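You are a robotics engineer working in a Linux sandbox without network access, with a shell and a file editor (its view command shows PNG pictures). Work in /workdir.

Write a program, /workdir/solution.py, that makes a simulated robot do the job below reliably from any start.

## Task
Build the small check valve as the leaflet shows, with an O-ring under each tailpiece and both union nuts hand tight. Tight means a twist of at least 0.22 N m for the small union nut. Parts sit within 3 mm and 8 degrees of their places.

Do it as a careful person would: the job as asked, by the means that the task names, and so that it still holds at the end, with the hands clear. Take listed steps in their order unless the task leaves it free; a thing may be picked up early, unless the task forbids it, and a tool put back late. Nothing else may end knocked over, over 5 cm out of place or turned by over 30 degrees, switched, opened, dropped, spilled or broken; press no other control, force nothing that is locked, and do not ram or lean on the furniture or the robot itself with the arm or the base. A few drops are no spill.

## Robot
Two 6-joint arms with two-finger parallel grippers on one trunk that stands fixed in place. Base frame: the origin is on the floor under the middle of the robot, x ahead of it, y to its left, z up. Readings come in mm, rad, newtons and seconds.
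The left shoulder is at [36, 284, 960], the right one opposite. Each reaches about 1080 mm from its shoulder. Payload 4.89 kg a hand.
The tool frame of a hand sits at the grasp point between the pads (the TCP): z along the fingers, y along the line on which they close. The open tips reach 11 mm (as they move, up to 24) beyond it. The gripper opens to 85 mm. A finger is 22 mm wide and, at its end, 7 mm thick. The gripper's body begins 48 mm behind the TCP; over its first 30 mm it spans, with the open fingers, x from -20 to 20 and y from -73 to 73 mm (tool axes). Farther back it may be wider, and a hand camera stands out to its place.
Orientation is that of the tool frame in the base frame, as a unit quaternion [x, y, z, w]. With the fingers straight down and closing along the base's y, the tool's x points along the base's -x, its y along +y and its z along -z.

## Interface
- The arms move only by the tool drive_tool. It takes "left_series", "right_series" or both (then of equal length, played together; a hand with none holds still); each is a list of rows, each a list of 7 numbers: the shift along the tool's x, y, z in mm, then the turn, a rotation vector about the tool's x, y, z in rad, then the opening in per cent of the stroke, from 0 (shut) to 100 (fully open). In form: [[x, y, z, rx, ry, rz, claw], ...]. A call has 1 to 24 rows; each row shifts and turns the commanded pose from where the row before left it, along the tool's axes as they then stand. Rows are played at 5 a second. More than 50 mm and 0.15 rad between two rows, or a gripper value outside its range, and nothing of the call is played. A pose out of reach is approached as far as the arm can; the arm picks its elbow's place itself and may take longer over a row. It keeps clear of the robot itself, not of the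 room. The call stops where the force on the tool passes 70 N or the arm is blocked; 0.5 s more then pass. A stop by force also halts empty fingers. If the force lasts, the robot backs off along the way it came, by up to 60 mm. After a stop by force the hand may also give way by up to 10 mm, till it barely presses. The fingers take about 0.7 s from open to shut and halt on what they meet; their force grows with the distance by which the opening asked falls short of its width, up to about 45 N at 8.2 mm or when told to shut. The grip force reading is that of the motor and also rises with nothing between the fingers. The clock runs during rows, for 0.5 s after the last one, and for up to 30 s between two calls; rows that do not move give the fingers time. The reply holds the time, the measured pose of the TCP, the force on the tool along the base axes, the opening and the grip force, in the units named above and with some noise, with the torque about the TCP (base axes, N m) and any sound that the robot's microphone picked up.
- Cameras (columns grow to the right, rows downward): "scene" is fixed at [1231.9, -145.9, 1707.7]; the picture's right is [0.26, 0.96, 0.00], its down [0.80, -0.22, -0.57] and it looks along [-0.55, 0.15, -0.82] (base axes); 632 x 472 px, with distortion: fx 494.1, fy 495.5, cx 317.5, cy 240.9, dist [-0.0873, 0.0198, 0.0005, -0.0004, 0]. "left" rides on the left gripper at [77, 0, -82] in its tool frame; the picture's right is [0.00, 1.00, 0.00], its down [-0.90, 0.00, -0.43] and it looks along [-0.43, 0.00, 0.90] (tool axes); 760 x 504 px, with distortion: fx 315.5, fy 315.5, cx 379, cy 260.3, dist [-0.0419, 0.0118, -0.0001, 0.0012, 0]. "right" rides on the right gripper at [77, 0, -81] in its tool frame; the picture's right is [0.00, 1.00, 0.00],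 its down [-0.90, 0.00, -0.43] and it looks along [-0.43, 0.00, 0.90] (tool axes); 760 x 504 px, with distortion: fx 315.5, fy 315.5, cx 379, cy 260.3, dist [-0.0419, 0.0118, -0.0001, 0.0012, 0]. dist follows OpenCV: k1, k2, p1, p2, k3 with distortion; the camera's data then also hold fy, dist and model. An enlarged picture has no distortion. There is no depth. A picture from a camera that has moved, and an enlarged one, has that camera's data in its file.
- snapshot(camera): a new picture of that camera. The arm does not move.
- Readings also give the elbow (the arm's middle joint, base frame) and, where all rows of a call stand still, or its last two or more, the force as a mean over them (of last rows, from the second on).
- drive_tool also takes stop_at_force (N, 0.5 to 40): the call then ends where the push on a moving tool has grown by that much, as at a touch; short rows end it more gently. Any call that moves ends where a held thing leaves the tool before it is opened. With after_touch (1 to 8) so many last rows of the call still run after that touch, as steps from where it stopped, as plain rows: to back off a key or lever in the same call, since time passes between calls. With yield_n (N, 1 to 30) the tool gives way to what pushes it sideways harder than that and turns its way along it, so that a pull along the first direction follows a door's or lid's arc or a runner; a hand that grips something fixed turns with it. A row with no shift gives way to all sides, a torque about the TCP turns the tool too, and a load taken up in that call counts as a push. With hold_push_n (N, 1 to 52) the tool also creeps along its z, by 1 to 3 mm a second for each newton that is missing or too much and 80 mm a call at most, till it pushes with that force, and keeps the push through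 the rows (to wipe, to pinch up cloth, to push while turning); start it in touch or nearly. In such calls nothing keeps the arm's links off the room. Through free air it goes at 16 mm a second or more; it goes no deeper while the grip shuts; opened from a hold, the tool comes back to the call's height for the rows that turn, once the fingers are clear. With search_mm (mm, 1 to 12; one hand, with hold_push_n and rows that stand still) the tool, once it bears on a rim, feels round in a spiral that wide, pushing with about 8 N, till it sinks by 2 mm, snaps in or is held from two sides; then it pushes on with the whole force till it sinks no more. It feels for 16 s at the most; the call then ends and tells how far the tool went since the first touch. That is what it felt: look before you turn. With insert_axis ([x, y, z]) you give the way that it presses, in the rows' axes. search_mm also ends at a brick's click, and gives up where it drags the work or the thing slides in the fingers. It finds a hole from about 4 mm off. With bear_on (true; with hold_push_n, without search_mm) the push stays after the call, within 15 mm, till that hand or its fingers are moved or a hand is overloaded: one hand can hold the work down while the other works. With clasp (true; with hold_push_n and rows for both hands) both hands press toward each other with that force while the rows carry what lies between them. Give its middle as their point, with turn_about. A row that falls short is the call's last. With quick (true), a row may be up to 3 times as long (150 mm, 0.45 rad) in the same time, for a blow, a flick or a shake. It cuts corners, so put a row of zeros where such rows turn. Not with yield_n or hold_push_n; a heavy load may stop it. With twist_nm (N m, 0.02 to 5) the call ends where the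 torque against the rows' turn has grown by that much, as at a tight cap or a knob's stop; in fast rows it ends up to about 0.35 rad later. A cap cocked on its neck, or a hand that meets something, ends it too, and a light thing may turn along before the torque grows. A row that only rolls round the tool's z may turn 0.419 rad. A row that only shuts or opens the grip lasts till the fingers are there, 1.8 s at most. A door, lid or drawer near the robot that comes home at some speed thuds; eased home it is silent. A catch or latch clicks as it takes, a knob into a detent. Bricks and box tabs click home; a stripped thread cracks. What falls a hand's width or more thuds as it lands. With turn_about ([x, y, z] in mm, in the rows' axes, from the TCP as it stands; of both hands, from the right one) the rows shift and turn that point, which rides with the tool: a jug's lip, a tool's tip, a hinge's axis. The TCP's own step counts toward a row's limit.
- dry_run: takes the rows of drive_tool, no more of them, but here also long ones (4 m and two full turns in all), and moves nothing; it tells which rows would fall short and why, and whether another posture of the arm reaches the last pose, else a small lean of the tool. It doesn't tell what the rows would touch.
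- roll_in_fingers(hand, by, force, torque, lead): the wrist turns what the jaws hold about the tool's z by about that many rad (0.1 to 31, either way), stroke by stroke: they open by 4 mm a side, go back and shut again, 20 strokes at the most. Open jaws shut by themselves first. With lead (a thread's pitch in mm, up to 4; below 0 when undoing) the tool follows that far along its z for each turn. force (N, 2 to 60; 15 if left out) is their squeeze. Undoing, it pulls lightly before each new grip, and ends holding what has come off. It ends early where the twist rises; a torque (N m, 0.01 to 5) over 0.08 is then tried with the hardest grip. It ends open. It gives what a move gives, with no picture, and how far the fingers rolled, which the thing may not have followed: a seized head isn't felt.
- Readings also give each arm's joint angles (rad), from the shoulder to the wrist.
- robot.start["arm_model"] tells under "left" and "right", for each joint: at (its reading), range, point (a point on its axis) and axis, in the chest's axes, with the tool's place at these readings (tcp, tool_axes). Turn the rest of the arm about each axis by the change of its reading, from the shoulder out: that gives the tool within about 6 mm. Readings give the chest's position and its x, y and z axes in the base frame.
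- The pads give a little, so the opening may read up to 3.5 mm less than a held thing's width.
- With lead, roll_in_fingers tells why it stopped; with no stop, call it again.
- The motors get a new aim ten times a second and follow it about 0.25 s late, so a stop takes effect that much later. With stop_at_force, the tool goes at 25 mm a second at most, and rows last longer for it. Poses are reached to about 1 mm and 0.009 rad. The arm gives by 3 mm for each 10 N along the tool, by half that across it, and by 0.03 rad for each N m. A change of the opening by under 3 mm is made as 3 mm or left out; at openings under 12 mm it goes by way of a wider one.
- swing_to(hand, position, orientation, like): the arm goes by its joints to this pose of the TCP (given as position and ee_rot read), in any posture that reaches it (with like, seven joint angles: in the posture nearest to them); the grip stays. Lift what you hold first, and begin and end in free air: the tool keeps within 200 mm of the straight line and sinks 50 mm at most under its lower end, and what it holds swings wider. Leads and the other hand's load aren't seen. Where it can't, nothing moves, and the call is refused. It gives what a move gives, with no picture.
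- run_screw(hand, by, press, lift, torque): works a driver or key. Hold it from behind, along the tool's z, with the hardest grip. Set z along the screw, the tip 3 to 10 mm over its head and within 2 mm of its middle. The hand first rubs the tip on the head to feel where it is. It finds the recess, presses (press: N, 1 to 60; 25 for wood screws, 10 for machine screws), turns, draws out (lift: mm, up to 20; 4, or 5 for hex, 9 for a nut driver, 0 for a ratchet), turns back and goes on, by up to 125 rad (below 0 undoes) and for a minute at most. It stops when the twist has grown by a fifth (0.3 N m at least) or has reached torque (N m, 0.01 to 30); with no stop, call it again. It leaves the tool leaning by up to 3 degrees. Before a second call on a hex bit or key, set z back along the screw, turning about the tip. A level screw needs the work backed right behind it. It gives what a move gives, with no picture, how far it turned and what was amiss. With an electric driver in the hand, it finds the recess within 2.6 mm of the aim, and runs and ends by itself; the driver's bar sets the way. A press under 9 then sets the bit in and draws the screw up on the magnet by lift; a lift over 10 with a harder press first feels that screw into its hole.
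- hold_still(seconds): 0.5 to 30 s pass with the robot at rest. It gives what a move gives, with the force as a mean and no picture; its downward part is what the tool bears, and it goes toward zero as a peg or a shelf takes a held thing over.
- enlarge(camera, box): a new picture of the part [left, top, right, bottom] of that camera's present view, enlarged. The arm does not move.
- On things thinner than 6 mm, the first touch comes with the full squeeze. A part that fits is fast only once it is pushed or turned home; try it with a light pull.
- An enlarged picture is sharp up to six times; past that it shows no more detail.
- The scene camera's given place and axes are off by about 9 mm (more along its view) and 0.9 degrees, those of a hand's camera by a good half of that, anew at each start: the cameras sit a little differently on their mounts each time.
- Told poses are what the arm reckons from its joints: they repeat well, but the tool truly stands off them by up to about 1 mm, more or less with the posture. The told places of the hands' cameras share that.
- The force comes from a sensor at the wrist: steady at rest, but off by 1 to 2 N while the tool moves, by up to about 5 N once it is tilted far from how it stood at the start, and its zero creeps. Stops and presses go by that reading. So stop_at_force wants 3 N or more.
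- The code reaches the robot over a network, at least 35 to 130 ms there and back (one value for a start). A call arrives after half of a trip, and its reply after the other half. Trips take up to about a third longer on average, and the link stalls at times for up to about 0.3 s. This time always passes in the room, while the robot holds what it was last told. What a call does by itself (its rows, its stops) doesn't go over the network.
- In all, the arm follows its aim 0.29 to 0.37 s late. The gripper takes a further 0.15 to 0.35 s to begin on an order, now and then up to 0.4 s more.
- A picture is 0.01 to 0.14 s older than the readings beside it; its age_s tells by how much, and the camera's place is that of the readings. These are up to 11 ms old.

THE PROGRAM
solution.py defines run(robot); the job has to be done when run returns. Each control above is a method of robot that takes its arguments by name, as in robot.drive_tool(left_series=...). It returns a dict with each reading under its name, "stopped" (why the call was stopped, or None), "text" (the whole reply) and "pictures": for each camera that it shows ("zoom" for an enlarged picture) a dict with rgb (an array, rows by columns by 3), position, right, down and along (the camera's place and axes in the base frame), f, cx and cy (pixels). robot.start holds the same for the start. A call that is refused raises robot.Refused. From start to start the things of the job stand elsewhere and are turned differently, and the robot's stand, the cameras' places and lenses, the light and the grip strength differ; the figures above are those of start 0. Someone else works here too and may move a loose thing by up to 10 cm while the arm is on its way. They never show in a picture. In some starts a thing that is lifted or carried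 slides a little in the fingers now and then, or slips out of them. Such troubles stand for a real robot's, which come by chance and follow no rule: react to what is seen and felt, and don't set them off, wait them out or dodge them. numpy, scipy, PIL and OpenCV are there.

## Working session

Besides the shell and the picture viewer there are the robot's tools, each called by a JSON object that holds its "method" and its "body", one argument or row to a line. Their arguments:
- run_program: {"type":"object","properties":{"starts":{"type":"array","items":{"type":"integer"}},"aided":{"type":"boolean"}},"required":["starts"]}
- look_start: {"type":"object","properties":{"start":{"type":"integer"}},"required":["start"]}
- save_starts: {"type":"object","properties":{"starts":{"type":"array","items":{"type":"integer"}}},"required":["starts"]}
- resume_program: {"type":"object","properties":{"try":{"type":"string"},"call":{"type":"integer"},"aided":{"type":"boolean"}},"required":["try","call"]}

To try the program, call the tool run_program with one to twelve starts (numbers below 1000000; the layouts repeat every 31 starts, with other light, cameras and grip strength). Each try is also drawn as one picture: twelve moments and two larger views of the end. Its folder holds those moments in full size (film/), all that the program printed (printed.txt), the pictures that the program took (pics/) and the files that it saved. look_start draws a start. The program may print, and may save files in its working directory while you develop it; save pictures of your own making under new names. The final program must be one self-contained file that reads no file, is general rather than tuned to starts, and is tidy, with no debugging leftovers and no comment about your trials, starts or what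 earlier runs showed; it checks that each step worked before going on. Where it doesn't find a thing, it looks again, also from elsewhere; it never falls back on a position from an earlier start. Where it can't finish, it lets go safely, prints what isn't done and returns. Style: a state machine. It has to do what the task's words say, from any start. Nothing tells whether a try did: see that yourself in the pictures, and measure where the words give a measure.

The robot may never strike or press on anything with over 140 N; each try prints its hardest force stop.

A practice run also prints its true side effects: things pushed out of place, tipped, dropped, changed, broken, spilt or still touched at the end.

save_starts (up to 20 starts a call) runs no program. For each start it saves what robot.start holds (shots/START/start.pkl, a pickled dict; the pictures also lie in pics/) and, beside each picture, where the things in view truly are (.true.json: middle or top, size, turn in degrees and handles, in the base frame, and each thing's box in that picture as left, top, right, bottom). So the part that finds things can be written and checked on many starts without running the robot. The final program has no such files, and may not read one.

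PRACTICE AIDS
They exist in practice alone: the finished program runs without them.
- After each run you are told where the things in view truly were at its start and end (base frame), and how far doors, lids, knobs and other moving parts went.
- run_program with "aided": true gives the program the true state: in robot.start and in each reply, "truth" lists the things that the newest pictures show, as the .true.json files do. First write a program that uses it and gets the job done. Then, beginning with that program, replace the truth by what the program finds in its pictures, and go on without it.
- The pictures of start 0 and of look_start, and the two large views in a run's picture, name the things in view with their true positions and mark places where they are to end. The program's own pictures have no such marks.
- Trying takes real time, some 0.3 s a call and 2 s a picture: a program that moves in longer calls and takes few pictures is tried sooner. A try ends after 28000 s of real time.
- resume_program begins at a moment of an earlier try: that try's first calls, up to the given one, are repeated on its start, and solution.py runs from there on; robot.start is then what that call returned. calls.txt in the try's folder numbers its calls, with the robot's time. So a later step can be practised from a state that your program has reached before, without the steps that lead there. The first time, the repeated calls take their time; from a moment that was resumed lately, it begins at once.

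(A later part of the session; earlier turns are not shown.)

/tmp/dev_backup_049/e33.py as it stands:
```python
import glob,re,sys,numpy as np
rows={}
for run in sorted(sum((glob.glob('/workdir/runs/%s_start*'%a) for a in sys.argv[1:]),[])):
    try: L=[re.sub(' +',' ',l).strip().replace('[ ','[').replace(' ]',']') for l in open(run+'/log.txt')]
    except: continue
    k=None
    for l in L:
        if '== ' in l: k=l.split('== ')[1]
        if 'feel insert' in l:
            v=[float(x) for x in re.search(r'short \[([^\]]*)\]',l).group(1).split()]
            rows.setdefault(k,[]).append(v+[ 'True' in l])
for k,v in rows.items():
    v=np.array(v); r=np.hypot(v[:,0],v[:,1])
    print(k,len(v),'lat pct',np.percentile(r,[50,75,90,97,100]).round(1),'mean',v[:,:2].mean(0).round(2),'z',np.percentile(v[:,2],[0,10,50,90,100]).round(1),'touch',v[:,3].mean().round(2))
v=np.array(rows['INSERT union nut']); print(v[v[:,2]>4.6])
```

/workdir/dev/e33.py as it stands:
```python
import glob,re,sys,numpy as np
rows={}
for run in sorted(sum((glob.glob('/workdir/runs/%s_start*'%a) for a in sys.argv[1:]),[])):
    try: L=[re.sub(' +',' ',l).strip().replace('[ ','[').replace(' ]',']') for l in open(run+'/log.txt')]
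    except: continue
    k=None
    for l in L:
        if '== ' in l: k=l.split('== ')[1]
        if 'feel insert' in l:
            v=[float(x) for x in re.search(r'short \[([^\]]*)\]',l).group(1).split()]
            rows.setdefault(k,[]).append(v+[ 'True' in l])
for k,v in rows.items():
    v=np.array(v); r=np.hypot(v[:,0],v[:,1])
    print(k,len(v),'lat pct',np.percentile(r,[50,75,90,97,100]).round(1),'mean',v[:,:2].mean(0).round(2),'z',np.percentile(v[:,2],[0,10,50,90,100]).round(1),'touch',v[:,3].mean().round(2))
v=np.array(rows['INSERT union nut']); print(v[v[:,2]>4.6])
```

```bash
cd /workdir; cat dev/p6_parts.py; cat dev/p4_bench.py
```

```text
# ---------------------------------------------------------------- the parts of the job

@dataclass(frozen=True, eq=False)
class Kind:
    """A sort of part: how it looks, how it is held and how it goes onto the valve."""
    name: str
    shape: Shape
    merit: float            # of a true sighting in the survey
    share: float            # the least share of its edges that a close look must find
    hold: float             # height on the part at which the pads take it
    depth: float            # how far the fingertips reach past that point
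    width: float            # the opening at which the pads meet it
    wide: float             # the opening before and after
    shut: float = 0.0       # the opening asked for to hold it
    wall: float = 0.0       # how far off its axis it is held
    seat: float = 0.0       # height of its foot over the valve's mouth when it is in place
    entry: tuple = ()       # lowest and highest such height at which it may be let go
    press: tuple = ()       # the opening with which it is pressed home, and the forces to try
    face: tuple = ()        # (radius, height) of a circle on it that shows its colour when it is in place
    ends: tuple = ()        # (radius, height) of the circles on its foot and on its head, the bore first
    afar: Shape = None      # its shape in the survey, if that differs

    @property
    def flat(self):
        return self.shape.height < 6

    def fills(self, opening):
        """Whether fingers that have shut to this opening can be holding the part."""
        return (self.shut or self.width - 2) - 2 < opening < 2 * self.shape.radius + 6


BODY_OUTLINE = [(10.5, 0), (19.8, 0), (19.8, 3), (21, 4.5), (21, 12.5), (19.8, 14), (19.8, 17.5, 0.9), (18.3, 17.5, 0.3),
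                (18.3, 22, 0.3), (24, 22, 2), (24, 82, 2), (18.3, 82, 0.3), (18.3, 86.5, 0.3), (19.8, 86.5, 0.9),
                (19.8, 90), (21, 91.5), (21, 99.5), (19.8, 101), (19.8, 104), (15.6, 104), (15.6, 21, 0.3),
                (14.4, 21, 0.3), (14.4, 22), (10.5, 22)]
INLET, OUTLET = ([bore, (16.05, 0), (19.83, 0), (20.27, -0.6)] for bore in ((15.67, -0.65), (10.5, 0)))
INLET_UP = Kind("body", Shape("purple", BODY_OUTLINE, tint=purpleness, clear=True),
                merit=0.45, share=0.2, hold=70, depth=12, width=48.6, wide=64, ends=(OUTLET, INLET))
OUTLET_UP = replace(INLET_UP, ends=(INLET, OUTLET),
                    shape=Shape("purple", [(r, 104 - z, *fillet) for r, z, *fillet in BODY_OUTLINE[::-1]], tint=purpleness,
                                clear=True))
CAGE = Kind("cage", Shape("grey", band(10.45, 13.92, 0, 5.5), band(6.95, 13.92, 24, 27), band(12.05, 13.92, 45, 50)),
            merit=0.78, share=0.4, hold=44, depth=6, width=28, wide=42, seat=-82, entry=(-35, -20),
            face=(13, 50), ends=([(10.45, 0), (13.92, 0)], [(12.05, 0), (13.92, 0)]),
            afar=Shape("grey", [(10.45, 0), (13.92, 0), (13.92, 50), (12.05, 50)]))
BALL = Kind("ball", Shape("orange", [(0, 0), (11.5, 0, 11.5), (11.5, 23, 11.5), (0, 23)], tint=redness, sphere=True),
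            merit=0.72, share=0.5, hold=11.5, depth=3.5, width=23, wide=38, seat=-57.3, entry=(-6.5, 8),
            face=(4, 22.3))
SEAL = Kind("seat seal", Shape("black", band(9.46, 13.92, 0, 5.3, 1.3), tint=darkness),
            merit=0.82, share=0.5, hold=2.65, depth=2.15, width=27.8, wide=38, shut=23.5, seat=-32, entry=(-2, 2),
            face=(11.7, 5.3))
CARRIER = Kind("carrier", Shape("white", [(10.55, 0), (14.3, 0), (15.22, 1.3), (15.22, 26.85), (10.55, 26.85)]),
               merit=0.93, share=0.55, hold=22, depth=6, width=30.5, wide=44, seat=-26.6, entry=(-14, -7),
               face=(13, 26.85), press=(0, (25, 38, 50)))
O_RING = Kind("O-ring", Shape("black", band(16.7, 19.32, 0, 2.62, 1.31), tint=darkness),
              merit=0.74, share=0.5, hold=1.31, depth=2.6, width=5.5, wide=12, wall=16, seat=-1.5, entry=(0.5, 5),
              face=(18, 1.5), press=(28, (15, 25, 36)))
TAILPIECE = Kind("tailpiece", Shape("white", [(10.5, 0), (20, 0), (20, 4.7), (17, 4.7), (17, 27), (13.9, 27), (13.5, 7),
                                              (10.5, 7)]),
                 merit=0.77, share=0.55, hold=17, depth=7, width=34.6, wide=52, seat=0, entry=(-3, 3),
                 face=(18.6, 4.7))
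NUT = Kind("union nut", Shape("white", [(22, 0), (25, 0), (25, 24, 2.4), (17.95, 24), (17.95, 19.2), (22, 19.2)]),
           merit=0.8, share=0.55, hold=13, depth=8, width=51.8, wide=64, seat=-3.7, entry=(-7, -1.5),
           face=(21, 24))
INSIDE, CAPS = [CAGE, BALL, SEAL, CARRIER], [TAILPIECE, NUT]
LEAFLET = INSIDE + 2 * [O_RING, *CAPS]
RING_RADIUS, THREAD_LEAD, NUT_HOME, TIGHT = 18.0, 3.0, -13.7, 0.22


@dataclass(eq=False)
class Thing:
    """A part, or the valve with what is fitted to it. While it is held, its pose is in the tool's frame."""
    kind: Kind
    pose: Pose = None
    fitted: list = field(default_factory=list)

    @property
    def shape(self):
        return self.kind.shape

    @property
    def figure(self):
        """The kind as which it shows in pictures."""
        return self.kind

    @property
    def hull(self):
        return np.concatenate([self.shape.hull] + [part.points for part in self.fitted])

    @property
    def points(self):
        return self.pose.at(self.hull)

    @property
    def middle(self):
        return self.pose.at(self.shape.middle)

    @property
    def sag(self):
        """How far below the TCP it would hang if it swung round in the fingers."""
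        return norm(self.points[:, ::2]).max()

    @property
    def tilt(self):
        return angle_between(self.pose.z, UP)


@functools.cache
def assembly(body, caps):
    """The body with these caps on it, each given as (kind, height of its foot, 1 or -1 for the way it points)."""
    outlines = [[(r, height + way * z, *fillet) for r, z, *fillet in kind.shape.outlines[0][::way]]
                for kind, height, way in caps]
    return replace(body, shape=Shape("white or purple", *body.shape.outlines, *outlines), merit=1.0, share=0.26)


class Valve(Thing):
    """The body with its parts. Its z points to the end that is being worked on, the mouth."""

    @property
    def figure(self):
        caps = [(part.kind, round(part.pose.p[2], 1), round(part.pose.z[2])) for part in self.fitted if part.kind in CAPS]
        return assembly(self.kind, tuple(caps)) if caps else self.kind

    @property
    def mouth(self):
        return self.pose.shifted(self.pose.z * self.shape.height)

    def seat(self, height):
        """The pose, in the valve's frame, of a part whose foot is that far over the mouth."""
        return on_axis((self.shape.height + height) * UP, UP)

    def cap(self):
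        """The tailpiece or nut that is uppermost on the mouth, if there is one."""
        return next((part for part in reversed(self.fitted) if part.kind in CAPS and part.pose.z[2] > 0), None)

    def change_ends(self):
        flip = self.shape.flip
        self.kind, self.pose = OUTLET_UP if self.kind is INLET_UP else INLET_UP, self.pose * flip
        for part in self.fitted:
            part.pose = flip * part.pose


class Missing(Setback):
    """A part is not where it was thought to be."""

    def __init__(self, thing):
        super().__init__(f"no {thing.kind.name} is at {thing.middle.round()}")
        self.kind, self.place = thing.kind, thing.middle


def grasps(kind):
    """Tool poses in the part's frame that take hold of it, each with its lean from the part's axis and its drawback."""
    leans = np.outer((1, -1), (8, 15, 25, 35, 45, 52, 60, 75, 90, 120, 135)).ravel()
    holds = [(1, 0), (0.55, 0), (0.55, 0.2), (1, 0.2), (1, -0.2)]
    for lean, (depth, shift) in itertools.product(np.r_[0, [] if kind.flat else leans] * DEG, holds):
        if shift and (abs(lean) < 40 * DEG or kind is BALL):
            continue
        height = (kind.hold - kind.shape.middle[2]) * np.cos(lean) + shift * kind.shape.height * abs(np.sin(lean))
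        for turn in np.arange(24) * 15 * DEG:
            R = rot(UP * turn) @ rot(Y * lean) @ tool_down(0 * UP, 0).R
            point = kind.shape.middle + height * UP + R[:, 2] * (depth * kind.depth - fingertip(kind.width))
            yield abs(lean), 14 * (1 - depth) + 60 * abs(shift), Pose(point, R)


# ---------------------------------------------------------------- the bench, and ways through the air above it

BOARD_HALF, MAT_HALF = vec(280, 95), vec(60, 75)
BOARD_THICKNESS, MAT_THICKNESS, STAND_HEIGHT = 10.0, 1.4, 9.0
RING_STANDS, SEAL_STAND, BALL_REST = vec((-235, -40, 0), (-235, 45, 0)), vec(95, -50, 0), vec(-95, -50, 0)
SAMPLE = on_axis((-150, 234, 21), heading(-24 * DEG))       # the ready-built valve that lies by the leaflet
HAND_SPHERES = np.array([(0, -40, -10, 30), (0, 40, -10, 30), (0, -40, -65, 42), (0, 40, -65, 42),
                         (78, 0, -97, 34), (0, 0, -110, 58)], float)
BOX_CORNERS = np.array(list(itertools.product((0, 1), repeat=3)))


def hand_corners(width):
    return hand_boxes(width)[:, BOX_CORNERS, (0, 1, 2)].reshape(-1, 3)


def box_gap(boxes, points):
    """Each point's distance from the nearest box; negative inside."""
    beyond = np.maximum(boxes[:, 0] - points[:, None], points[:, None] - boxes[:, 1])
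    return (norm(np.maximum(beyond, 0)) + np.minimum(beyond.max(-1), 0)).min(1)


def hand_gap(tool, width, spheres):
    """How far the hand stays from these spheres, up to 40 mm."""
    local = tool.local(spheres[:, :3])
    near = (abs(local - (22, 0, -62)) - spheres[:, 3:] < (117, 118, 128)).all(1)
    return (box_gap(hand_boxes(width), local[near]) - spheres[near, 3]).min(initial=40)


def sphere_gap(these, those):
    return (cdist(these[:, :3], those[:, :3]) - these[:, 3:] - those[:, 3]).min(initial=40)


def dots(points):
    return np.c_[points, np.zeros(len(points))]


def hidden(point, eye, others):
    """Whether any of the other points stands between the eye and the point."""
    along = (others - point) @ unit(eye - point)
    return np.any((along > 25) & (norm(others - point) ** 2 - along ** 2 < 15 ** 2))


class Bench:
    """What is known of the work place: the board, the parts on and beside it, and the rest of the clutter."""
    LEAFLET_SIDE = np.array([[(-430, 310, -50), (900, 900, 100)], [(-430, 380, -50), (70, 900, 190)],
                             [(-430, 445, -50), (70, 900, 280)], [(330, 310, -50), (900, 900, 280)]], float)
    STAND = np.array([22 * heading(turn) + STAND_HEIGHT * UP for turn in np.arange(16) * np.pi / 8])
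    CROSS = np.array([(x, y, STAND_HEIGHT + 3 * (abs(y) > 20)) for x in range(-8, 9, 2) for y in range(-24, 25, 2)
                      if min(abs(x), abs(y)) <= 4])
    SAMPLE_HULL = SAMPLE.at([(31 if abs(z) < 78 else 21) * heading(turn) + z * UP
                             for z in range(-95, 96, 10) for turn in np.arange(16) * np.pi / 8])

    def __init__(self, board, arms):
        self.board, self.arms = board, arms
        self.things, self.holds = [], []
        unknown = np.mgrid[-330:400:25, -150:300:25, 115:116].reshape(3, -1).T
        self.clutter = self.board.at(unknown[norm((unknown - RING_STANDS.mean(0))[:, :2]) > 110])

    def floor(self, points, margin=0.0):
        """Height of the mat, the board or the table under the points."""
        across = abs(self.board.local(points)[..., :2]) - margin
        on_mat, on_board = (across < MAT_HALF).all(-1), (across < BOARD_HALF).all(-1)
        return self.board.p[2] + MAT_THICKNESS * on_mat - BOARD_THICKNESS * ~on_board

    def level(self, points, radius):
        """Whether a foot of this radius stands flat on the board or the mat at each of the points."""
        fixtures = np.vstack([RING_STANDS, SEAL_STAND, BALL_REST])
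        free = norm((self.board.local(points)[..., None, :] - fixtures)[..., :2]) > radius + vec(26, 26, 26, 14)
        inner, outer = self.floor(points, -radius), self.floor(points, radius)
        return free.all(-1) & (inner == outer) & (inner >= self.board.p[2])

    def headroom(self, points):
        return (points[:, 2] - self.floor(points, 2)).min()

    def hand_headroom(self, tool, width):
        return self.headroom(tool.at(hand_corners(width)))

    def points(self, without=()):
        stands = self.board.at(np.vstack([RING_STANDS, SEAL_STAND])[:, None] + self.STAND).reshape(-1, 3)
        fixed = [self.clutter, self.board.at(self.SAMPLE_HULL)]
        fixed += [] if any(thing.kind.flat for thing in without) else [stands, self.board.at(BALL_REST + 0.4 * self.STAND)]
        return np.concatenate(fixed + [thing.points for thing in self.things if thing not in without])

    def ledges(self):
        """Points of the raised faces on which an O-ring can lie: its cross-shaped stand and the valve's mouth."""
        face = [r * heading(turn) for r in (11, 15, 19) for turn in np.arange(32) * np.pi / 16]
        mouths = [thing.mouth.at(face) for thing in self.things if isinstance(thing, Valve)]
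        return np.concatenate([*self.board.at(RING_STANDS[:, None] + self.CROSS), *mouths])

    def add(self, thing):
        """Takes note of a part's new place; what the survey saw there was that part."""
        self.things = [thing] + [each for each in self.things if each is not thing]
        gaps = cdist(self.clutter, np.vstack([thing.points, thing.middle])).min(1)
        neighbours = KDTree(self.clutter[gaps > 13]).query_ball_point(self.clutter, 15, return_length=True)
        self.clutter = self.clutter[gaps > np.where(neighbours > 6, 13, 30)]

    def tried(self, tool):
        """How often a hold like this one has been taken; to take it again means that it did not work."""
        return sum(norm(tool.p - each.p) < 12 and np.trace(tool.R.T @ each.R) > 2.5 for each in self.holds)

    def other(self, arm):
        return next(each for each in self.arms if each is not arm)

    def obstacles(self, arm, without=()):
        """All that this arm has to keep clear of, as spheres."""
        other = self.other(arm)
        tool, links = other.spheres(other.q)
        load = tool.at(other.held.points) if other.held else np.zeros((0, 3))
        hand = np.c_[tool.at(HAND_SPHERES[:, :3]), HAND_SPHERES[:, 3]]
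        return np.concatenate([dots(self.points(without)), links, hand, dots(load)])

    def arm_gap(self, arm, q, obstacles):
        """How far the arm's links stay from everything, and its hand from the leaflet's side of the table."""
        tool, links = arm.spheres(q)
        whole = np.r_[links, np.c_[tool.at(HAND_SPHERES[:, :3]), HAND_SPHERES[:, 3]]]
        return min(sphere_gap(links, obstacles), self.headroom(links[:, :3] - links[:, 3:] * UP),
                   (box_gap(self.LEAFLET_SIDE, self.board.local(whole[:, :3])) - whole[:, 3]).min())

    def room(self, arm, q, obstacles):
        """How far the arm, its hand and its load stay from everything at these joint angles, up to 40 mm."""
        tool = arm.chain.forward(q)[0]
        gaps = [hand_gap(tool, arm.spread, obstacles), self.hand_headroom(tool, arm.spread), self.arm_gap(arm, q, obstacles)]
        if arm.held:
            load = tool.at(arm.held.points[::3])
            near = norm(obstacles[:, :3] - load.mean(0)) - obstacles[:, 3] < 130
            gaps += [self.headroom(load), sphere_gap(dots(load), obstacles[near])]
        return min(gaps)

    def access(self, arm, tool, width, back, obstacles):
        """How much room the hand has at this pose and on its way there from that far back; none if out of reach."""
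        q = arm.chain.reach(tool)
        ends = tool.shifted(-back * tool.z), tool.shifted(40 * UP)
        if q is None or abs(q[5]) > 2.8 or any(arm.chain.solve(end, q) is None for end in ends):
            return 0.0
        on_the_way = (hand_gap(tool.shifted(-share * back * tool.z), width, obstacles) for share in (0, 0.5, 1))
        return min(self.arm_gap(arm, q, obstacles) - 1, *on_the_way)

    def clearing_lift(self, arm, q):
        """The turn of the shoulder that lifts the hand above the tallest part, wherever that may stand.

        A load only clears the loose parts: if it slips out, it should not fall far.
        """
        tool = arm.chain.forward(q)[0]
        lowest = tool.p[2] - max(fingertip(arm.spread), arm.held.sag if arm.held else 0)
        things = [thing for thing in self.things if not (arm.held and isinstance(thing, Valve))]
        tallest = max((thing.points[:, 2].max() for thing in things), default=0)
        return max(0, tallest + 10 - lowest) / norm((tool.p - arm.chain.base)[:2])

    def travel(self, arm, pose, q=None):
        """Swings the arm to the pose, lifting it from the shoulder as far as the way needs."""
        start, goal = arm.q, arm.chain.reach(pose) if q is None else q
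        if goal is None:
            raise Setback(f"the {arm.side} arm cannot reach {pose.p.round()}")
        obstacles = self.obstacles(arm)
        wanted = min(20, self.room(arm, start, obstacles) - 2, self.room(arm, goal, obstacles) - 2)
        far = norm((pose.p - arm.pose.p)[:2]) > 90
        best, least_lifts = (-np.inf, None), far * vec(*(self.clearing_lift(arm, end) for end in (start, goal)))
        for lifts in least_lifts + sorted(itertools.product((0, 0.05, 0.1, 0.2, 0.35), repeat=2), key=sum):
            route = [start] + [end - (0, lift, 0, 0, 0, 0) for end, lift in zip((start, goal), lifts) if lift] + [goal]
            least = wanted
            for step in joint_steps(route, 0.04):
                least = min(least, self.room(arm, step, obstacles))
                if least <= best[0]:
                    break
            best = max(best, (least, route), key=first)
            if best[0] >= wanted:
                break
        if best[0] < min(wanted, 3):
            raise Setback(f"the {arm.side} arm has no free way to {pose.p.round()}")
        arm.swing(best[1])

    def visit(self, arm, pose, obstacles):
        """Comes to rest at the pose if it is in reach and has room. Tells whether it has."""
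        q = arm.chain.reach(pose)
        if q is None or self.room(arm, q, obstacles) <= 14:
            return False
        self.travel(arm, pose, q)
        arm.rest(1)
        return True

    def viewpoint(self, arm, point, azimuths, slant, distance, bias=0.0, target=None):
        """Moves the camera to a free place that sees the point, as near as may be to the first wish.

        Gives the azimuth taken.
        """
        obstacles = self.obstacles(arm)
        choices = itertools.product(enumerate(azimuths), (0, -12, 12, 25, 37), (1, 1.3))
        for (_, azimuth), more, farther in sorted(choices, key=lambda c: c[0][0] + abs(c[1]) / 2 + 20 * c[2]):
            pose = arm.aiming(point, azimuth, slant + more * DEG, distance * farther, bias)
            if not (target and hidden(point, (pose * arm.mount).p, self.points([target]))) and self.visit(arm, pose, obstacles):
                return azimuth
        raise NoView(f"the {arm.side} camera has no place from which to see {point.round()}")

    def park(self, arm):
        """Takes the arm up and out to its own side."""
        if not arm.parked:
            self.travel(arm, arm.chain.forward(arm.home)[0], arm.home)

    def make_way_for(self, arm):
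        self.park(self.other(arm))


def round_about(azimuth, step=20 * DEG, count=9):
    """Azimuths in the order of their distance from the given one."""
    return [azimuth + step * k for k in sorted(range(1 - count, count + 1), key=abs)]


def find_board(views):
    """The plywood board's top face, known by its colour round the dark mat. The robot stands at its -x or -y side."""
    grid = np.dstack(np.meshgrid(np.arange(0, 1400, 5.0), np.arange(-700, 700, 5.0)))
    around = np.dstack(np.meshgrid(*2 * [np.arange(-68, 69)])) * 5.0
    stencils, found = {}, []
    for yaw in np.arange(-112, 68, 3) * DEG:
        local = abs(around @ rot(UP * yaw)[:2, :2])
        board, mat, border = ((local < half).all(-1) for half in (BOARD_HALF, MAT_HALF, BOARD_HALF + 30))
        stencils[yaw] = ((2.0 * (board & ~mat) - border) / border.sum()).astype(np.float32)
    for height in range(730, 820, 10):
        points = np.dstack([grid, np.full(grid.shape[:2], height)])
        wood = np.zeros(grid.shape[:2], np.float32)
        for view in views:
            red, green, blue = np.moveaxis(view.colours(view.project(points)), -1, 0)
            warm = np.clip(((np.minimum(red, 1.3 * green) - blue) / (red + blue + 20) - 0.15) * 12, -1, 1)
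            wood += warm * view.shows(points) / len(views)
        for yaw, stencil in stencils.items():
            _, merit, _, (column, row) = cv2.minMaxLoc(cv2.matchTemplate(wood, stencil, cv2.TM_CCORR))
            found.append((merit, Pose(points[row + 68, column + 68], rot(UP * yaw))))
    return max(found, key=first)
```

```bash
cd /workdir; cat dev/xlib.py; cat dev/data.py; cat dev/lg.sh dev/show.py; for s in 211 212 213 199 201 208 197 193 194 195; do echo == $s; grep -n "no body\|not in sight\|no union" runs/*051_$s/log.txt 2>/dev/null | head -8; done; ls runs | tail -12
```

```text
# ======== development hooks (not part of the final program)
import pickle, time, os, sys, io
from PIL import Image
np.set_printoptions(precision=2, suppress=True, linewidth=170)
NAMES={'clear valve body':'body','grey ball cage':'cage','orange check ball':'ball','thick seat seal':'seat seal','white seat carrier':'carrier','thin o-ring':'O-ring','small tailpiece':'tailpiece','small union nut':'union nut'}
KINDS={k:v for k,v in globals().items() if isinstance(v,Kind)}
SHAPES={id(v.shape):k for k,v in KINDS.items()}
_G=globals()
_A=assembly; FIG={}
def kname(o): return next(k for k,v in KINDS.items() if v is o)
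def assembly(body,caps):
    o=_A(body,caps); SHAPES[id(o.shape)]='FIG'; FIG[id(o.shape)]=(kname(body),[(kname(k),float(h),w) for k,h,w in caps]); return o
class _P(pickle.Pickler):
    def persistent_id(s,o):
        if isinstance(o,Kind): return ('g',next(k for k,v in KINDS.items() if v is o))
        if isinstance(o,Shape) and id(o) in FIG: return ('f',FIG[id(o)])
        if isinstance(o,Shape): return ('s',SHAPES[id(o)])
        if isinstance(o,State): return ('e',o.name)
        if isinstance(o,type) and _G.get(o.__name__) is o and o.__module__==Pose.__module__: return ('g',o.__name__)
        if isinstance(o,Count): return ('r',0)
        if isinstance(o,Missing): return ('m',(s.persistent_id(o.kind)[1],o.place.tolist()))
class _U(pickle.Unpickler):
    robot=None
    def persistent_load(s,p):
        if p[0]=='f': return assembly(_G[p[1][0]],tuple((_G[k],h,w) for k,h,w in p[1][1])).shape
        if p[0]=='m':
            m=Missing.__new__(Missing); m.kind,m.place=_G[p[1][0]],vec(*p[1][1]); return m
        return {'g':lambda n:_G[n],'s':lambda n:_G[n].shape,'e':lambda n:State[n],'r':lambda n:s.robot}[p[0]](p[1])
def store(path,o):
    with open(path,'wb') as f: _P(f).dump(o)
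def fetch(path,robot=None):
    u=_U(open(path,'rb')); u.robot=robot; return u.load()
def overlay(view,*pairs):
    im=(255*(view.rgb/255.)**.75).astype('uint8')
    for shape,pose in pairs:
        for u in view.outline(shape,pose,60)[1]: cv2.circle(im,tuple(int(x) for x in np.round(u*16)),20,(0,255,0),-1,cv2.LINE_AA,4)
    return im
def tile(ims,cols,w,path='/tmp/a.png'):
    h=int(w*ims[0].shape[0]/ims[0].shape[1]); out=np.zeros((h*((len(ims)+cols-1)//cols),w*cols,3),'uint8')
    for i,m in enumerate(ims): out[i//cols*h:(i//cols+1)*h,i%cols*w:(i%cols+1)*w]=cv2.resize(m,(w,h),interpolation=cv2.INTER_AREA)
    Image.fromarray(out).save(path)
def view(run,n):
    d=fetch('%s/w%03d.pkl'%(run,n)); d['picture']['rgb']=np.array(Image.open(io.BytesIO(d['picture']['rgb'])))
    v=View(**d); v.n=n; return v
def tilt(p): return np.degrees(p.z[:2]).round(1) if p.z[2]>.8 else p.z.round(2)
class Count:
    def __init__(s,r,n=0): s.r=r; s.n=n; s.start=r.start; s.Refused=r.Refused; s.t=0; s.truth=[]; s.views=0
    def __getattr__(s,k):
        f=getattr(s.r,k)
        def g(**kw):
            s.n+=1; r=f(**kw); s.t=r.get('t',s.t); s.truth=r.get('truth',s.truth)
            if (r.get('stopped') and 'changed by as much' not in r['stopped']) or r.get('heard'): log('   !!',(r.get('stopped') or '')[:70],r.get('heard') or '')
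            return r
        return g
ROBOT=[None]
def log(*a):
    with open('log.txt','a') as f: print(ROBOT[0].n,'%.0fs'%ROBOT[0].t,*a,file=f)
def true_of(shape,pose):
    if id(shape) in FIG: shape=INLET_UP.shape
    name=KINDS[SHAPES[id(shape)]].name; c=pose.at(shape.middle)
    T=[(norm(vec(*t['centre'])-c),t) for t in ROBOT[0].truth if NAMES.get(t['name'])==name]
    if not T: return ''
    t=min(T,key=first)[1]; return 'true-est %s t%d'%((vec(*t['centre'])-c).round(1),t['tilt'])
def hook():
    V=View.__init__
    def init(s,picture,tool,mount,width,white):
        V(s,picture,tool,mount,width,white); s.args=dict(picture=picture,tool=tool,mount=mount,width=width,white=white)
    View.__init__=init
    L=Arm.look
    def look(s,*a):
        v=L(s,*a); ROBOT[0].views+=1; v.n=ROBOT[0].views; b=io.BytesIO(); Image.fromarray(v.rgb).save(b,'PNG',compress_level=1)
        store('w%03d.pkl'%v.n,dict(v.args,picture=dict({k:x for k,x in v.args['picture'].items() if k in('f','fy','cx','cy','dist')},rgb=b.getvalue()))); return v
    Arm.look=look
    def record(name,views,args,out):
        with open('rec.pkl','ab') as f: _P(f).dump(dict(name=name,by=sys._getframe(2).f_code.co_name if '<' not in sys._getframe(2).f_code.co_name else sys._getframe(3).f_code.co_name,views=[v.n for v in views],args=args,out=out,truth=[t for t in ROBOT[0].truth if t['name'] in NAMES]))
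    M,Lo,F,PG=measure,locate,find_circles,plan_grasp
    def measure_(shape,views,guess,radius):
        o=M(shape,views,guess,radius); record('measure',views,(shape,guess,radius),o)
        log('  measure',SHAPES[id(shape)],[v.n for v in views],'%.2f'%o[0],o[1].p.round(1),'d',(o[1].at(shape.middle)-guess.at(shape.middle)).round(1),tilt(o[1]),true_of(shape,o[1])); return o
    def locate_(shape,v,pose,radius,*a,**k):
        o=Lo(shape,v,pose,radius,*a,**k); by=sys._getframe(1).f_code.co_name
        by='shed' if by=='<genexpr>' and sys._getframe(2).f_code.co_name=='shed_ring' else by
        if by in('pick','sight','shed'):
            record('locate',[v],(shape,pose,radius),o); h=v.tool.inverse()*o[1]
            log('  '+by,SHAPES[id(shape)],v.n,'%.2f'%o[0],'d(tool)',((o[1].at(shape.middle)-pose.at(shape.middle))@v.tool.R).round(1),np.degrees(h.z[:2]).round(1),'w',v.width,true_of(shape,o[1]))
        return o
    def circles_(views,circles,frame,span):
        o=F(views,circles,frame,span); record('circles',views,(circles,frame,span),o)
        log('  circles',circles[0][0],[v.n for v in views],'%.2f'%o[0],o[1].p.round(1),'d',(o[1].p-frame.p).round(1)[:2]); return o
    def plan_(bench,arm,thing):
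        t=time.time(); o=PG(bench,arm,thing)
        if sys._getframe(1).f_code.co_name=='pick' and o[2]: log('  grasp',arm.side,'cost %.0f lean %.0f tilt %.0f'%(o[0],o[1]/DEG,angle_between(o[2].z,-UP)/DEG),'%.1fs'%(time.time()-t))
        return o
    _G.update(measure=measure_,locate=locate_,find_circles=circles_,plan_grasp=plan_)
    Fe=Arm.feel
    def feel(s,pose,*a):
        o=Fe(s,pose,*a); log('  feel',sys._getframe(1).f_code.co_name,o,'short',(s.pose.p-pose.p).round(1),'at',s.pose.p.round(1),'w',s.width); return o
    Arm.feel=feel
    R=Arm.roll
    def roll(s,*a,**k):
        o=R(s,*a,**k)
        if sys._getframe(1).f_code.co_name=='turn_nut':
            j=sys._getframe(1).f_locals['self']; log('  twist',s.moment,j.holder.moment,'q6 %.2f'%s.q[5],s._read('force'),s.width,[(t['name'][-4:],t['yaw']) for t in ROBOT[0].truth if t['name'] in('clear valve body','small union nut') and t['centre'][2]>900])
        return o
    Arm.roll=roll
    Fo,Gr=Arm.follow,Arm.grip
    def ringlog(s,what):
        f=sys._getframe(2); by=[f.f_code.co_name,f.f_back.f_code.co_name]
        B=[t for t in ROBOT[0].truth if t['name']=='clear valve body']; T=[t for t in ROBOT[0].truth if t['name']=='thin o-ring']
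        if B and T and ('shed_ring' in by or 'centre' in by):
            b=vec(*B[0]['centre'])+52*UP; t=min(T,key=lambda t:norm(vec(*t['centre'])-b)); R=axes_from(-UP,s.pose.R[:,0])
            log('  ring',what,((vec(*t['centre'])-b)@R).round(1),'t',t['tilt'],'tip',((s.pose.at(fingertip(s.width)*UP)-b)@R).round(1),'F',s.force[2],'bt',B[0]['tilt'])
    def follow(s,*a,**k): o=Fo(s,*a,**k); ringlog(s,'moved'); return o
    def grip(s,*a): Gr(s,*a); ringlog(s,'grip')
    Arm.follow,Arm.grip=follow,grip
    I=Job.identify
    def identify(s,survey):
        o=I(s,survey)
        log('  survey',' | '.join('%s %s t%d'%(t.kind.name[-5:],t.middle.round().astype(int),t.tilt/DEG) for t in o)); return o
    Job.identify=identify
RESUME=None
def run(robot):
    hook(); ROBOT[0]=r=Count(robot); import builtins
    _G['print']=lambda *a,**k:(builtins.print(*a,**k),'file' in k or log('PRINT',*a))
    if RESUME and robot.start['t']>1:
        job,state,r.n,r.views=min((fetch(p,r) for p in RESUME),key=lambda j:abs(j[0].worker.readings['t']-robot.start['t'])); job.worker.readings.update(robot.start); job.__dict__.setdefault('nudges',0)
    else: job,state=Job(r),State.CALIBRATE
    while state is not State.DONE:
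        store('job%04d.pkl'%r.n,(job,state,r.n,r.views)); log('==',state.name,job.todo[0].name if job.todo else '')
        try: state=job.step(state)
        except Exception:
            import traceback; log(traceback.format_exc()); print(traceback.format_exc()[-600:]); return
        if state is State.RECOVER: log('SETBACK')
    log('end',len(job.todo))
exec(open('/workdir/dev/show.py').read().split("if __name__")[0])
def old_survey(r):
    W=[np.percentile(np.array(Image.open(sorted(glob.glob(r+'/pics/*%s.png'%h))[0]).convert('RGB')).reshape(-1,3),85,axis=0) for h in('right','left')]; vs=[]
    for i,f in enumerate(sorted(glob.glob(r+'/v*survey.pkl'))):
        d=pickle.load(open(f,'rb')); tool=Pose(*d['tool']); vs.append(View(dict(rgb=d['rgb'],f=d['focal'][0],fy=d['focal'][1],cx=d['centre'][0],cy=d['centre'][1],dist=d['dist']),tool,tool.inverse()*Pose(*d['camera']),d['width'],W[i//3]))
    T=pickle.load(open(r+'/truth.pkl','rb')); b=Pose(*T['board']); b.p[2]=770
    return vs,b,T['truth']
OLD=sorted(glob.glob('/workdir/runs/03[01]_start*'))
def jobs(run):
    for f in sorted(glob.glob(run+'/job*.pkl')): yield fetch(f)
def new_surveys(run):
    for job,state,n,nv in jobs(run):
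        if state is State.SURVEY and os.path.exists('%s/w%03d.pkl'%(run,nv+6)): yield job,[view(run,nv+k) for k in range(1,7)]
#!/bin/bash
# lg.sh RUN [from [to]]: repeated fits of the same pictures are cut down to the best one
awk -v a=${2:-0} -v b=${3:-99999} '$1+0>=a && $1+0<=b' /workdir/runs/${1/_/_start}/log.txt | sed 's/  */ /g; s/true-est/T/; s/\[ /[/g; s/ \]/]/g' | python3 -c "
import sys,re
last=None;best=None
for l in sys.stdin:
    m=re.match(r'\d+ \d+s (measure \S+ \[[^\]]*\]|(?:sight|shed|pick|hold|measure_hold|face_nut|check_hold) \S+ \d+) (\d\.\d+)',l)
    key=m and m.group(1)
    if best and key!=last: print(best[1],end=''); best=None
    if m:
        if not best or float(m.group(2))>best[0]: best=(float(m.group(2)),l)
    else: print(l,end='')
    last=key
if best: print(best[1],end='')
" | cut -c1-${W:-150}
# show.py RUN cols width n n n ...: views with the fitted outlines
exec(open('/workdir/dev/lib.py').read())
import glob
def records(run):
    f=open(run+'/rec.pkl','rb'); out=[]
    while f.peek(1): out.append(_U(f).load())
    return out
if __name__=='__main__':
    ims=[]; cols,w=int(sys.argv[1]),int(sys.argv[2])
    for a in sys.argv[3:]:
        if '_' in a: run=glob.glob('/workdir/runs/'+a.replace('_','_start'))[0]; R=records(run); continue
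        plain=a.endswith('p'); n=int(a.strip('p')); v=view(run,n)
        pairs=[(r['args'][0],r['out'][1]) for r in R if n in r['views'] and r['name']!='circles']
        im=overlay(v,*([] if plain else pairs[:1] if len(pairs)>2 else pairs)); cv2.putText(im,a,(8,30),0,1,(255,0,0),2); ims.append(im)
    tile(ims,cols,w)
== 211
== 212
== 213
== 199
== 201
== 208
== 197
== 193
== 194
== 195
050_start209
050_start210
051_start193
051_start194
051_start195
051_start197
051_start199
051_start201
051_start208
051_start211
051_start212
051_start213
```

```bash
cd /workdir; for s in 211 212 213 199 201 208 197 193 194 195; do echo == $s; grep -n "PRINT" runs/051_start$s/log.txt | cut -c1-120 | head -12; done; python3 dev/e33.py 051 | tail -30; python3 dev/e37.py 051 | tail -30
```

```text
== 211
57:205 313s PRINT insert: no body is at [769. -21. 824.]
88:270 431s PRINT insert: no body is at [768. -21. 824.]
119:333 531s PRINT insert: no body is at [769. -21. 824.]
126:364 585s PRINT survey: the valve's body is not in sight
131:390 648s PRINT survey: the valve's body is not in sight
136:414 700s PRINT survey: the valve's body is not in sight
141:438 750s PRINT survey: the valve's body is not in sight
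144:438 750s PRINT not done: fitting the seat seal, fitting the carrier, fitting the O-ring, fitting the tailpiece, fitt
== 212
128:362 592s PRINT insert: no body is at [731.  18. 824.]
176:409 687s PRINT fetch: no union nut is at [731.  18. 877.]
222:448 766s PRINT fetch: no union nut is at [731.  18. 879.]
268:487 847s PRINT fetch: no union nut is at [731.  17. 877.]
314:527 929s PRINT fetch: no union nut is at [728.  20. 881.]
360:565 1004s PRINT fetch: no union nut is at [730.  18. 877.]
406:604 1086s PRINT fetch: no union nut is at [731.  17. 877.]
409:604 1086s PRINT not done: fitting the union nut, fitting the O-ring, fitting the tailpiece, fitting the union nut, s
== 213
57:200 333s PRINT insert: no body is at [679.  39. 824.]
165:463 767s PRINT insert: no body is at [679.  39. 824.]
172:496 827s PRINT survey: the valve's body is not in sight
177:521 874s PRINT survey: the valve's body is not in sight
182:546 923s PRINT survey: the valve's body is not in sight
187:572 977s PRINT survey: the valve's body is not in sight
192:596 1023s PRINT survey: the valve's body is not in sight
197:621 1072s PRINT survey: the valve's body is not in sight
200:621 1072s PRINT not done: fitting the tailpiece, fitting the union nut, fitting the O-ring, fitting the tailpiece, f
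== 199
57:197 335s PRINT insert: no body is at [652.  41. 824.]
88:263 454s PRINT insert: no body is at [652.  41. 824.]
95:294 511s PRINT survey: the valve's body is not in sight
124:351 635s PRINT insert: no body is at [652.  41. 824.]
131:385 699s PRINT survey: the valve's body is not in sight
136:409 750s PRINT survey: the valve's body is not in sight
141:434 812s PRINT survey: the valve's body is not in sight
144:434 812s PRINT not done: fitting the seat seal, fitting the carrier, fitting the O-ring, fitting the tailpiece, fitt
== 201
23:113 207s PRINT fetch: the cage is no longer at [859.  81. 796.]
147:426 704s PRINT insert: no body is at [712.  43. 824.]
207:574 980s PRINT nut tight at 0.82 N m
299:826 1425s PRINT nut tight at 0.38 N m
== 208
57:196 316s PRINT insert: no body is at [652.  71. 824.]
88:261 431s PRINT insert: no body is at [652.  72. 824.]
212:569 946s PRINT nut tight at 0.36 N m
293:801 1343s PRINT nut tight at 0.37 N m
== 197
110:325 486s PRINT fetch: the tailpiece is no longer at [549. 104. 784.]
150:385 598s PRINT insert: no body is at [681.  61. 824.]
221:487 767s PRINT insert: no body is at [681.  62. 824.]
276:636 1034s PRINT nut tight at 0.39 N m
370:888 1448s PRINT nut tight at 0.38 N m
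== 193
129:373 579s PRINT insert: no body is at [562.  51. 823.]
177:420 670s PRINT fetch: no union nut is at [559.  54. 881.]
223:457 740s PRINT fetch: no union nut is at [560.  53. 884.]
269:496 814s PRINT fetch: no union nut is at [560.  54. 884.]
315:538 899s PRINT fetch: no union nut is at [562.  50. 875.]
369:676 1154s PRINT nut tight at 0.40 N m
448:892 1510s PRINT nut tight at 0.39 N m
== 194
71:218 374s PRINT insert: no body is at [728. -72. 824.]
199:538 915s PRINT nut tight at 0.40 N m
240:639 1095s PRINT insert: the right arm was stopped: stopped in row 5 (right hand): the held thing left the tool; the 
300:790 1359s PRINT tighten: the left arm was stopped: stopped in row 5 (left hand): the held thing left the tool; the c
327:860 1511s PRINT nut tight at 0.70 N m
== 195
112:337 489s PRINT insert: no body is at [622.  19. 824.]
143:402 603s PRINT insert: no body is at [623.  19. 824.]
150:434 656s PRINT survey: the valve's body is not in sight
155:459 704s PRINT survey: the valve's body is not in sight
160:486 756s PRINT survey: the valve's body is not in sight
165:510 812s PRINT survey: the valve's body is not in sight
170:535 861s PRINT survey: the valve's body is not in sight
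173:535 861s PRINT not done: fitting the tailpiece, fitting the union nut, fitting the O-ring, fitting the tailpiece, fi
INSERT cage 10 lat pct [0.4 0.5 0.7 0.9 1. ] mean [0.11 0.  ] z [-1.3 -1.  -0.8 -0.6 -0.4] touch 0.0
INSERT ball 10 lat pct [0.4 0.4 0.5 0.5 0.5] mean [ 0.08 -0.09] z [-0.7 -0.6  0.4  1.   1.5] touch 0.0
INSERT seat seal 8 lat pct [0.4 0.5 0.6 0.7 0.8] mean [ 0.12 -0.16] z [0.2 0.3 1.4 2.4 2.6] touch 0.25
INSERT carrier 8 lat pct [0.3 0.4 0.5 0.5 0.5] mean [ 0.09 -0.05] z [-0.3 -0.3  0.   0.4  0.4] touch 0.0
INSERT O-ring 13 lat pct [0.4 0.6 0.7 0.8 0.8] mean [-0.08  0.15] z [0.8 0.8 1.5 1.9 2.1] touch 0.46
INSERT tailpiece 11 lat pct [0.4 0.5 0.6 0.9 1. ] mean [ 0.12 -0.1 ] z [3.  3.  3.5 3.9 4. ] touch 1.0
INSERT union nut 10 lat pct [0.5 0.6 0.9 1.6 1.8] mean [-0.09 -0.21] z [3.5 3.8 4.  4.3 4.4] touch 1.0
[]
051:194 insert tailpiece h 92 to valve 141 -> went ('34', 781)
051:194 tighten body h 119  -> went ('164', 980)
```

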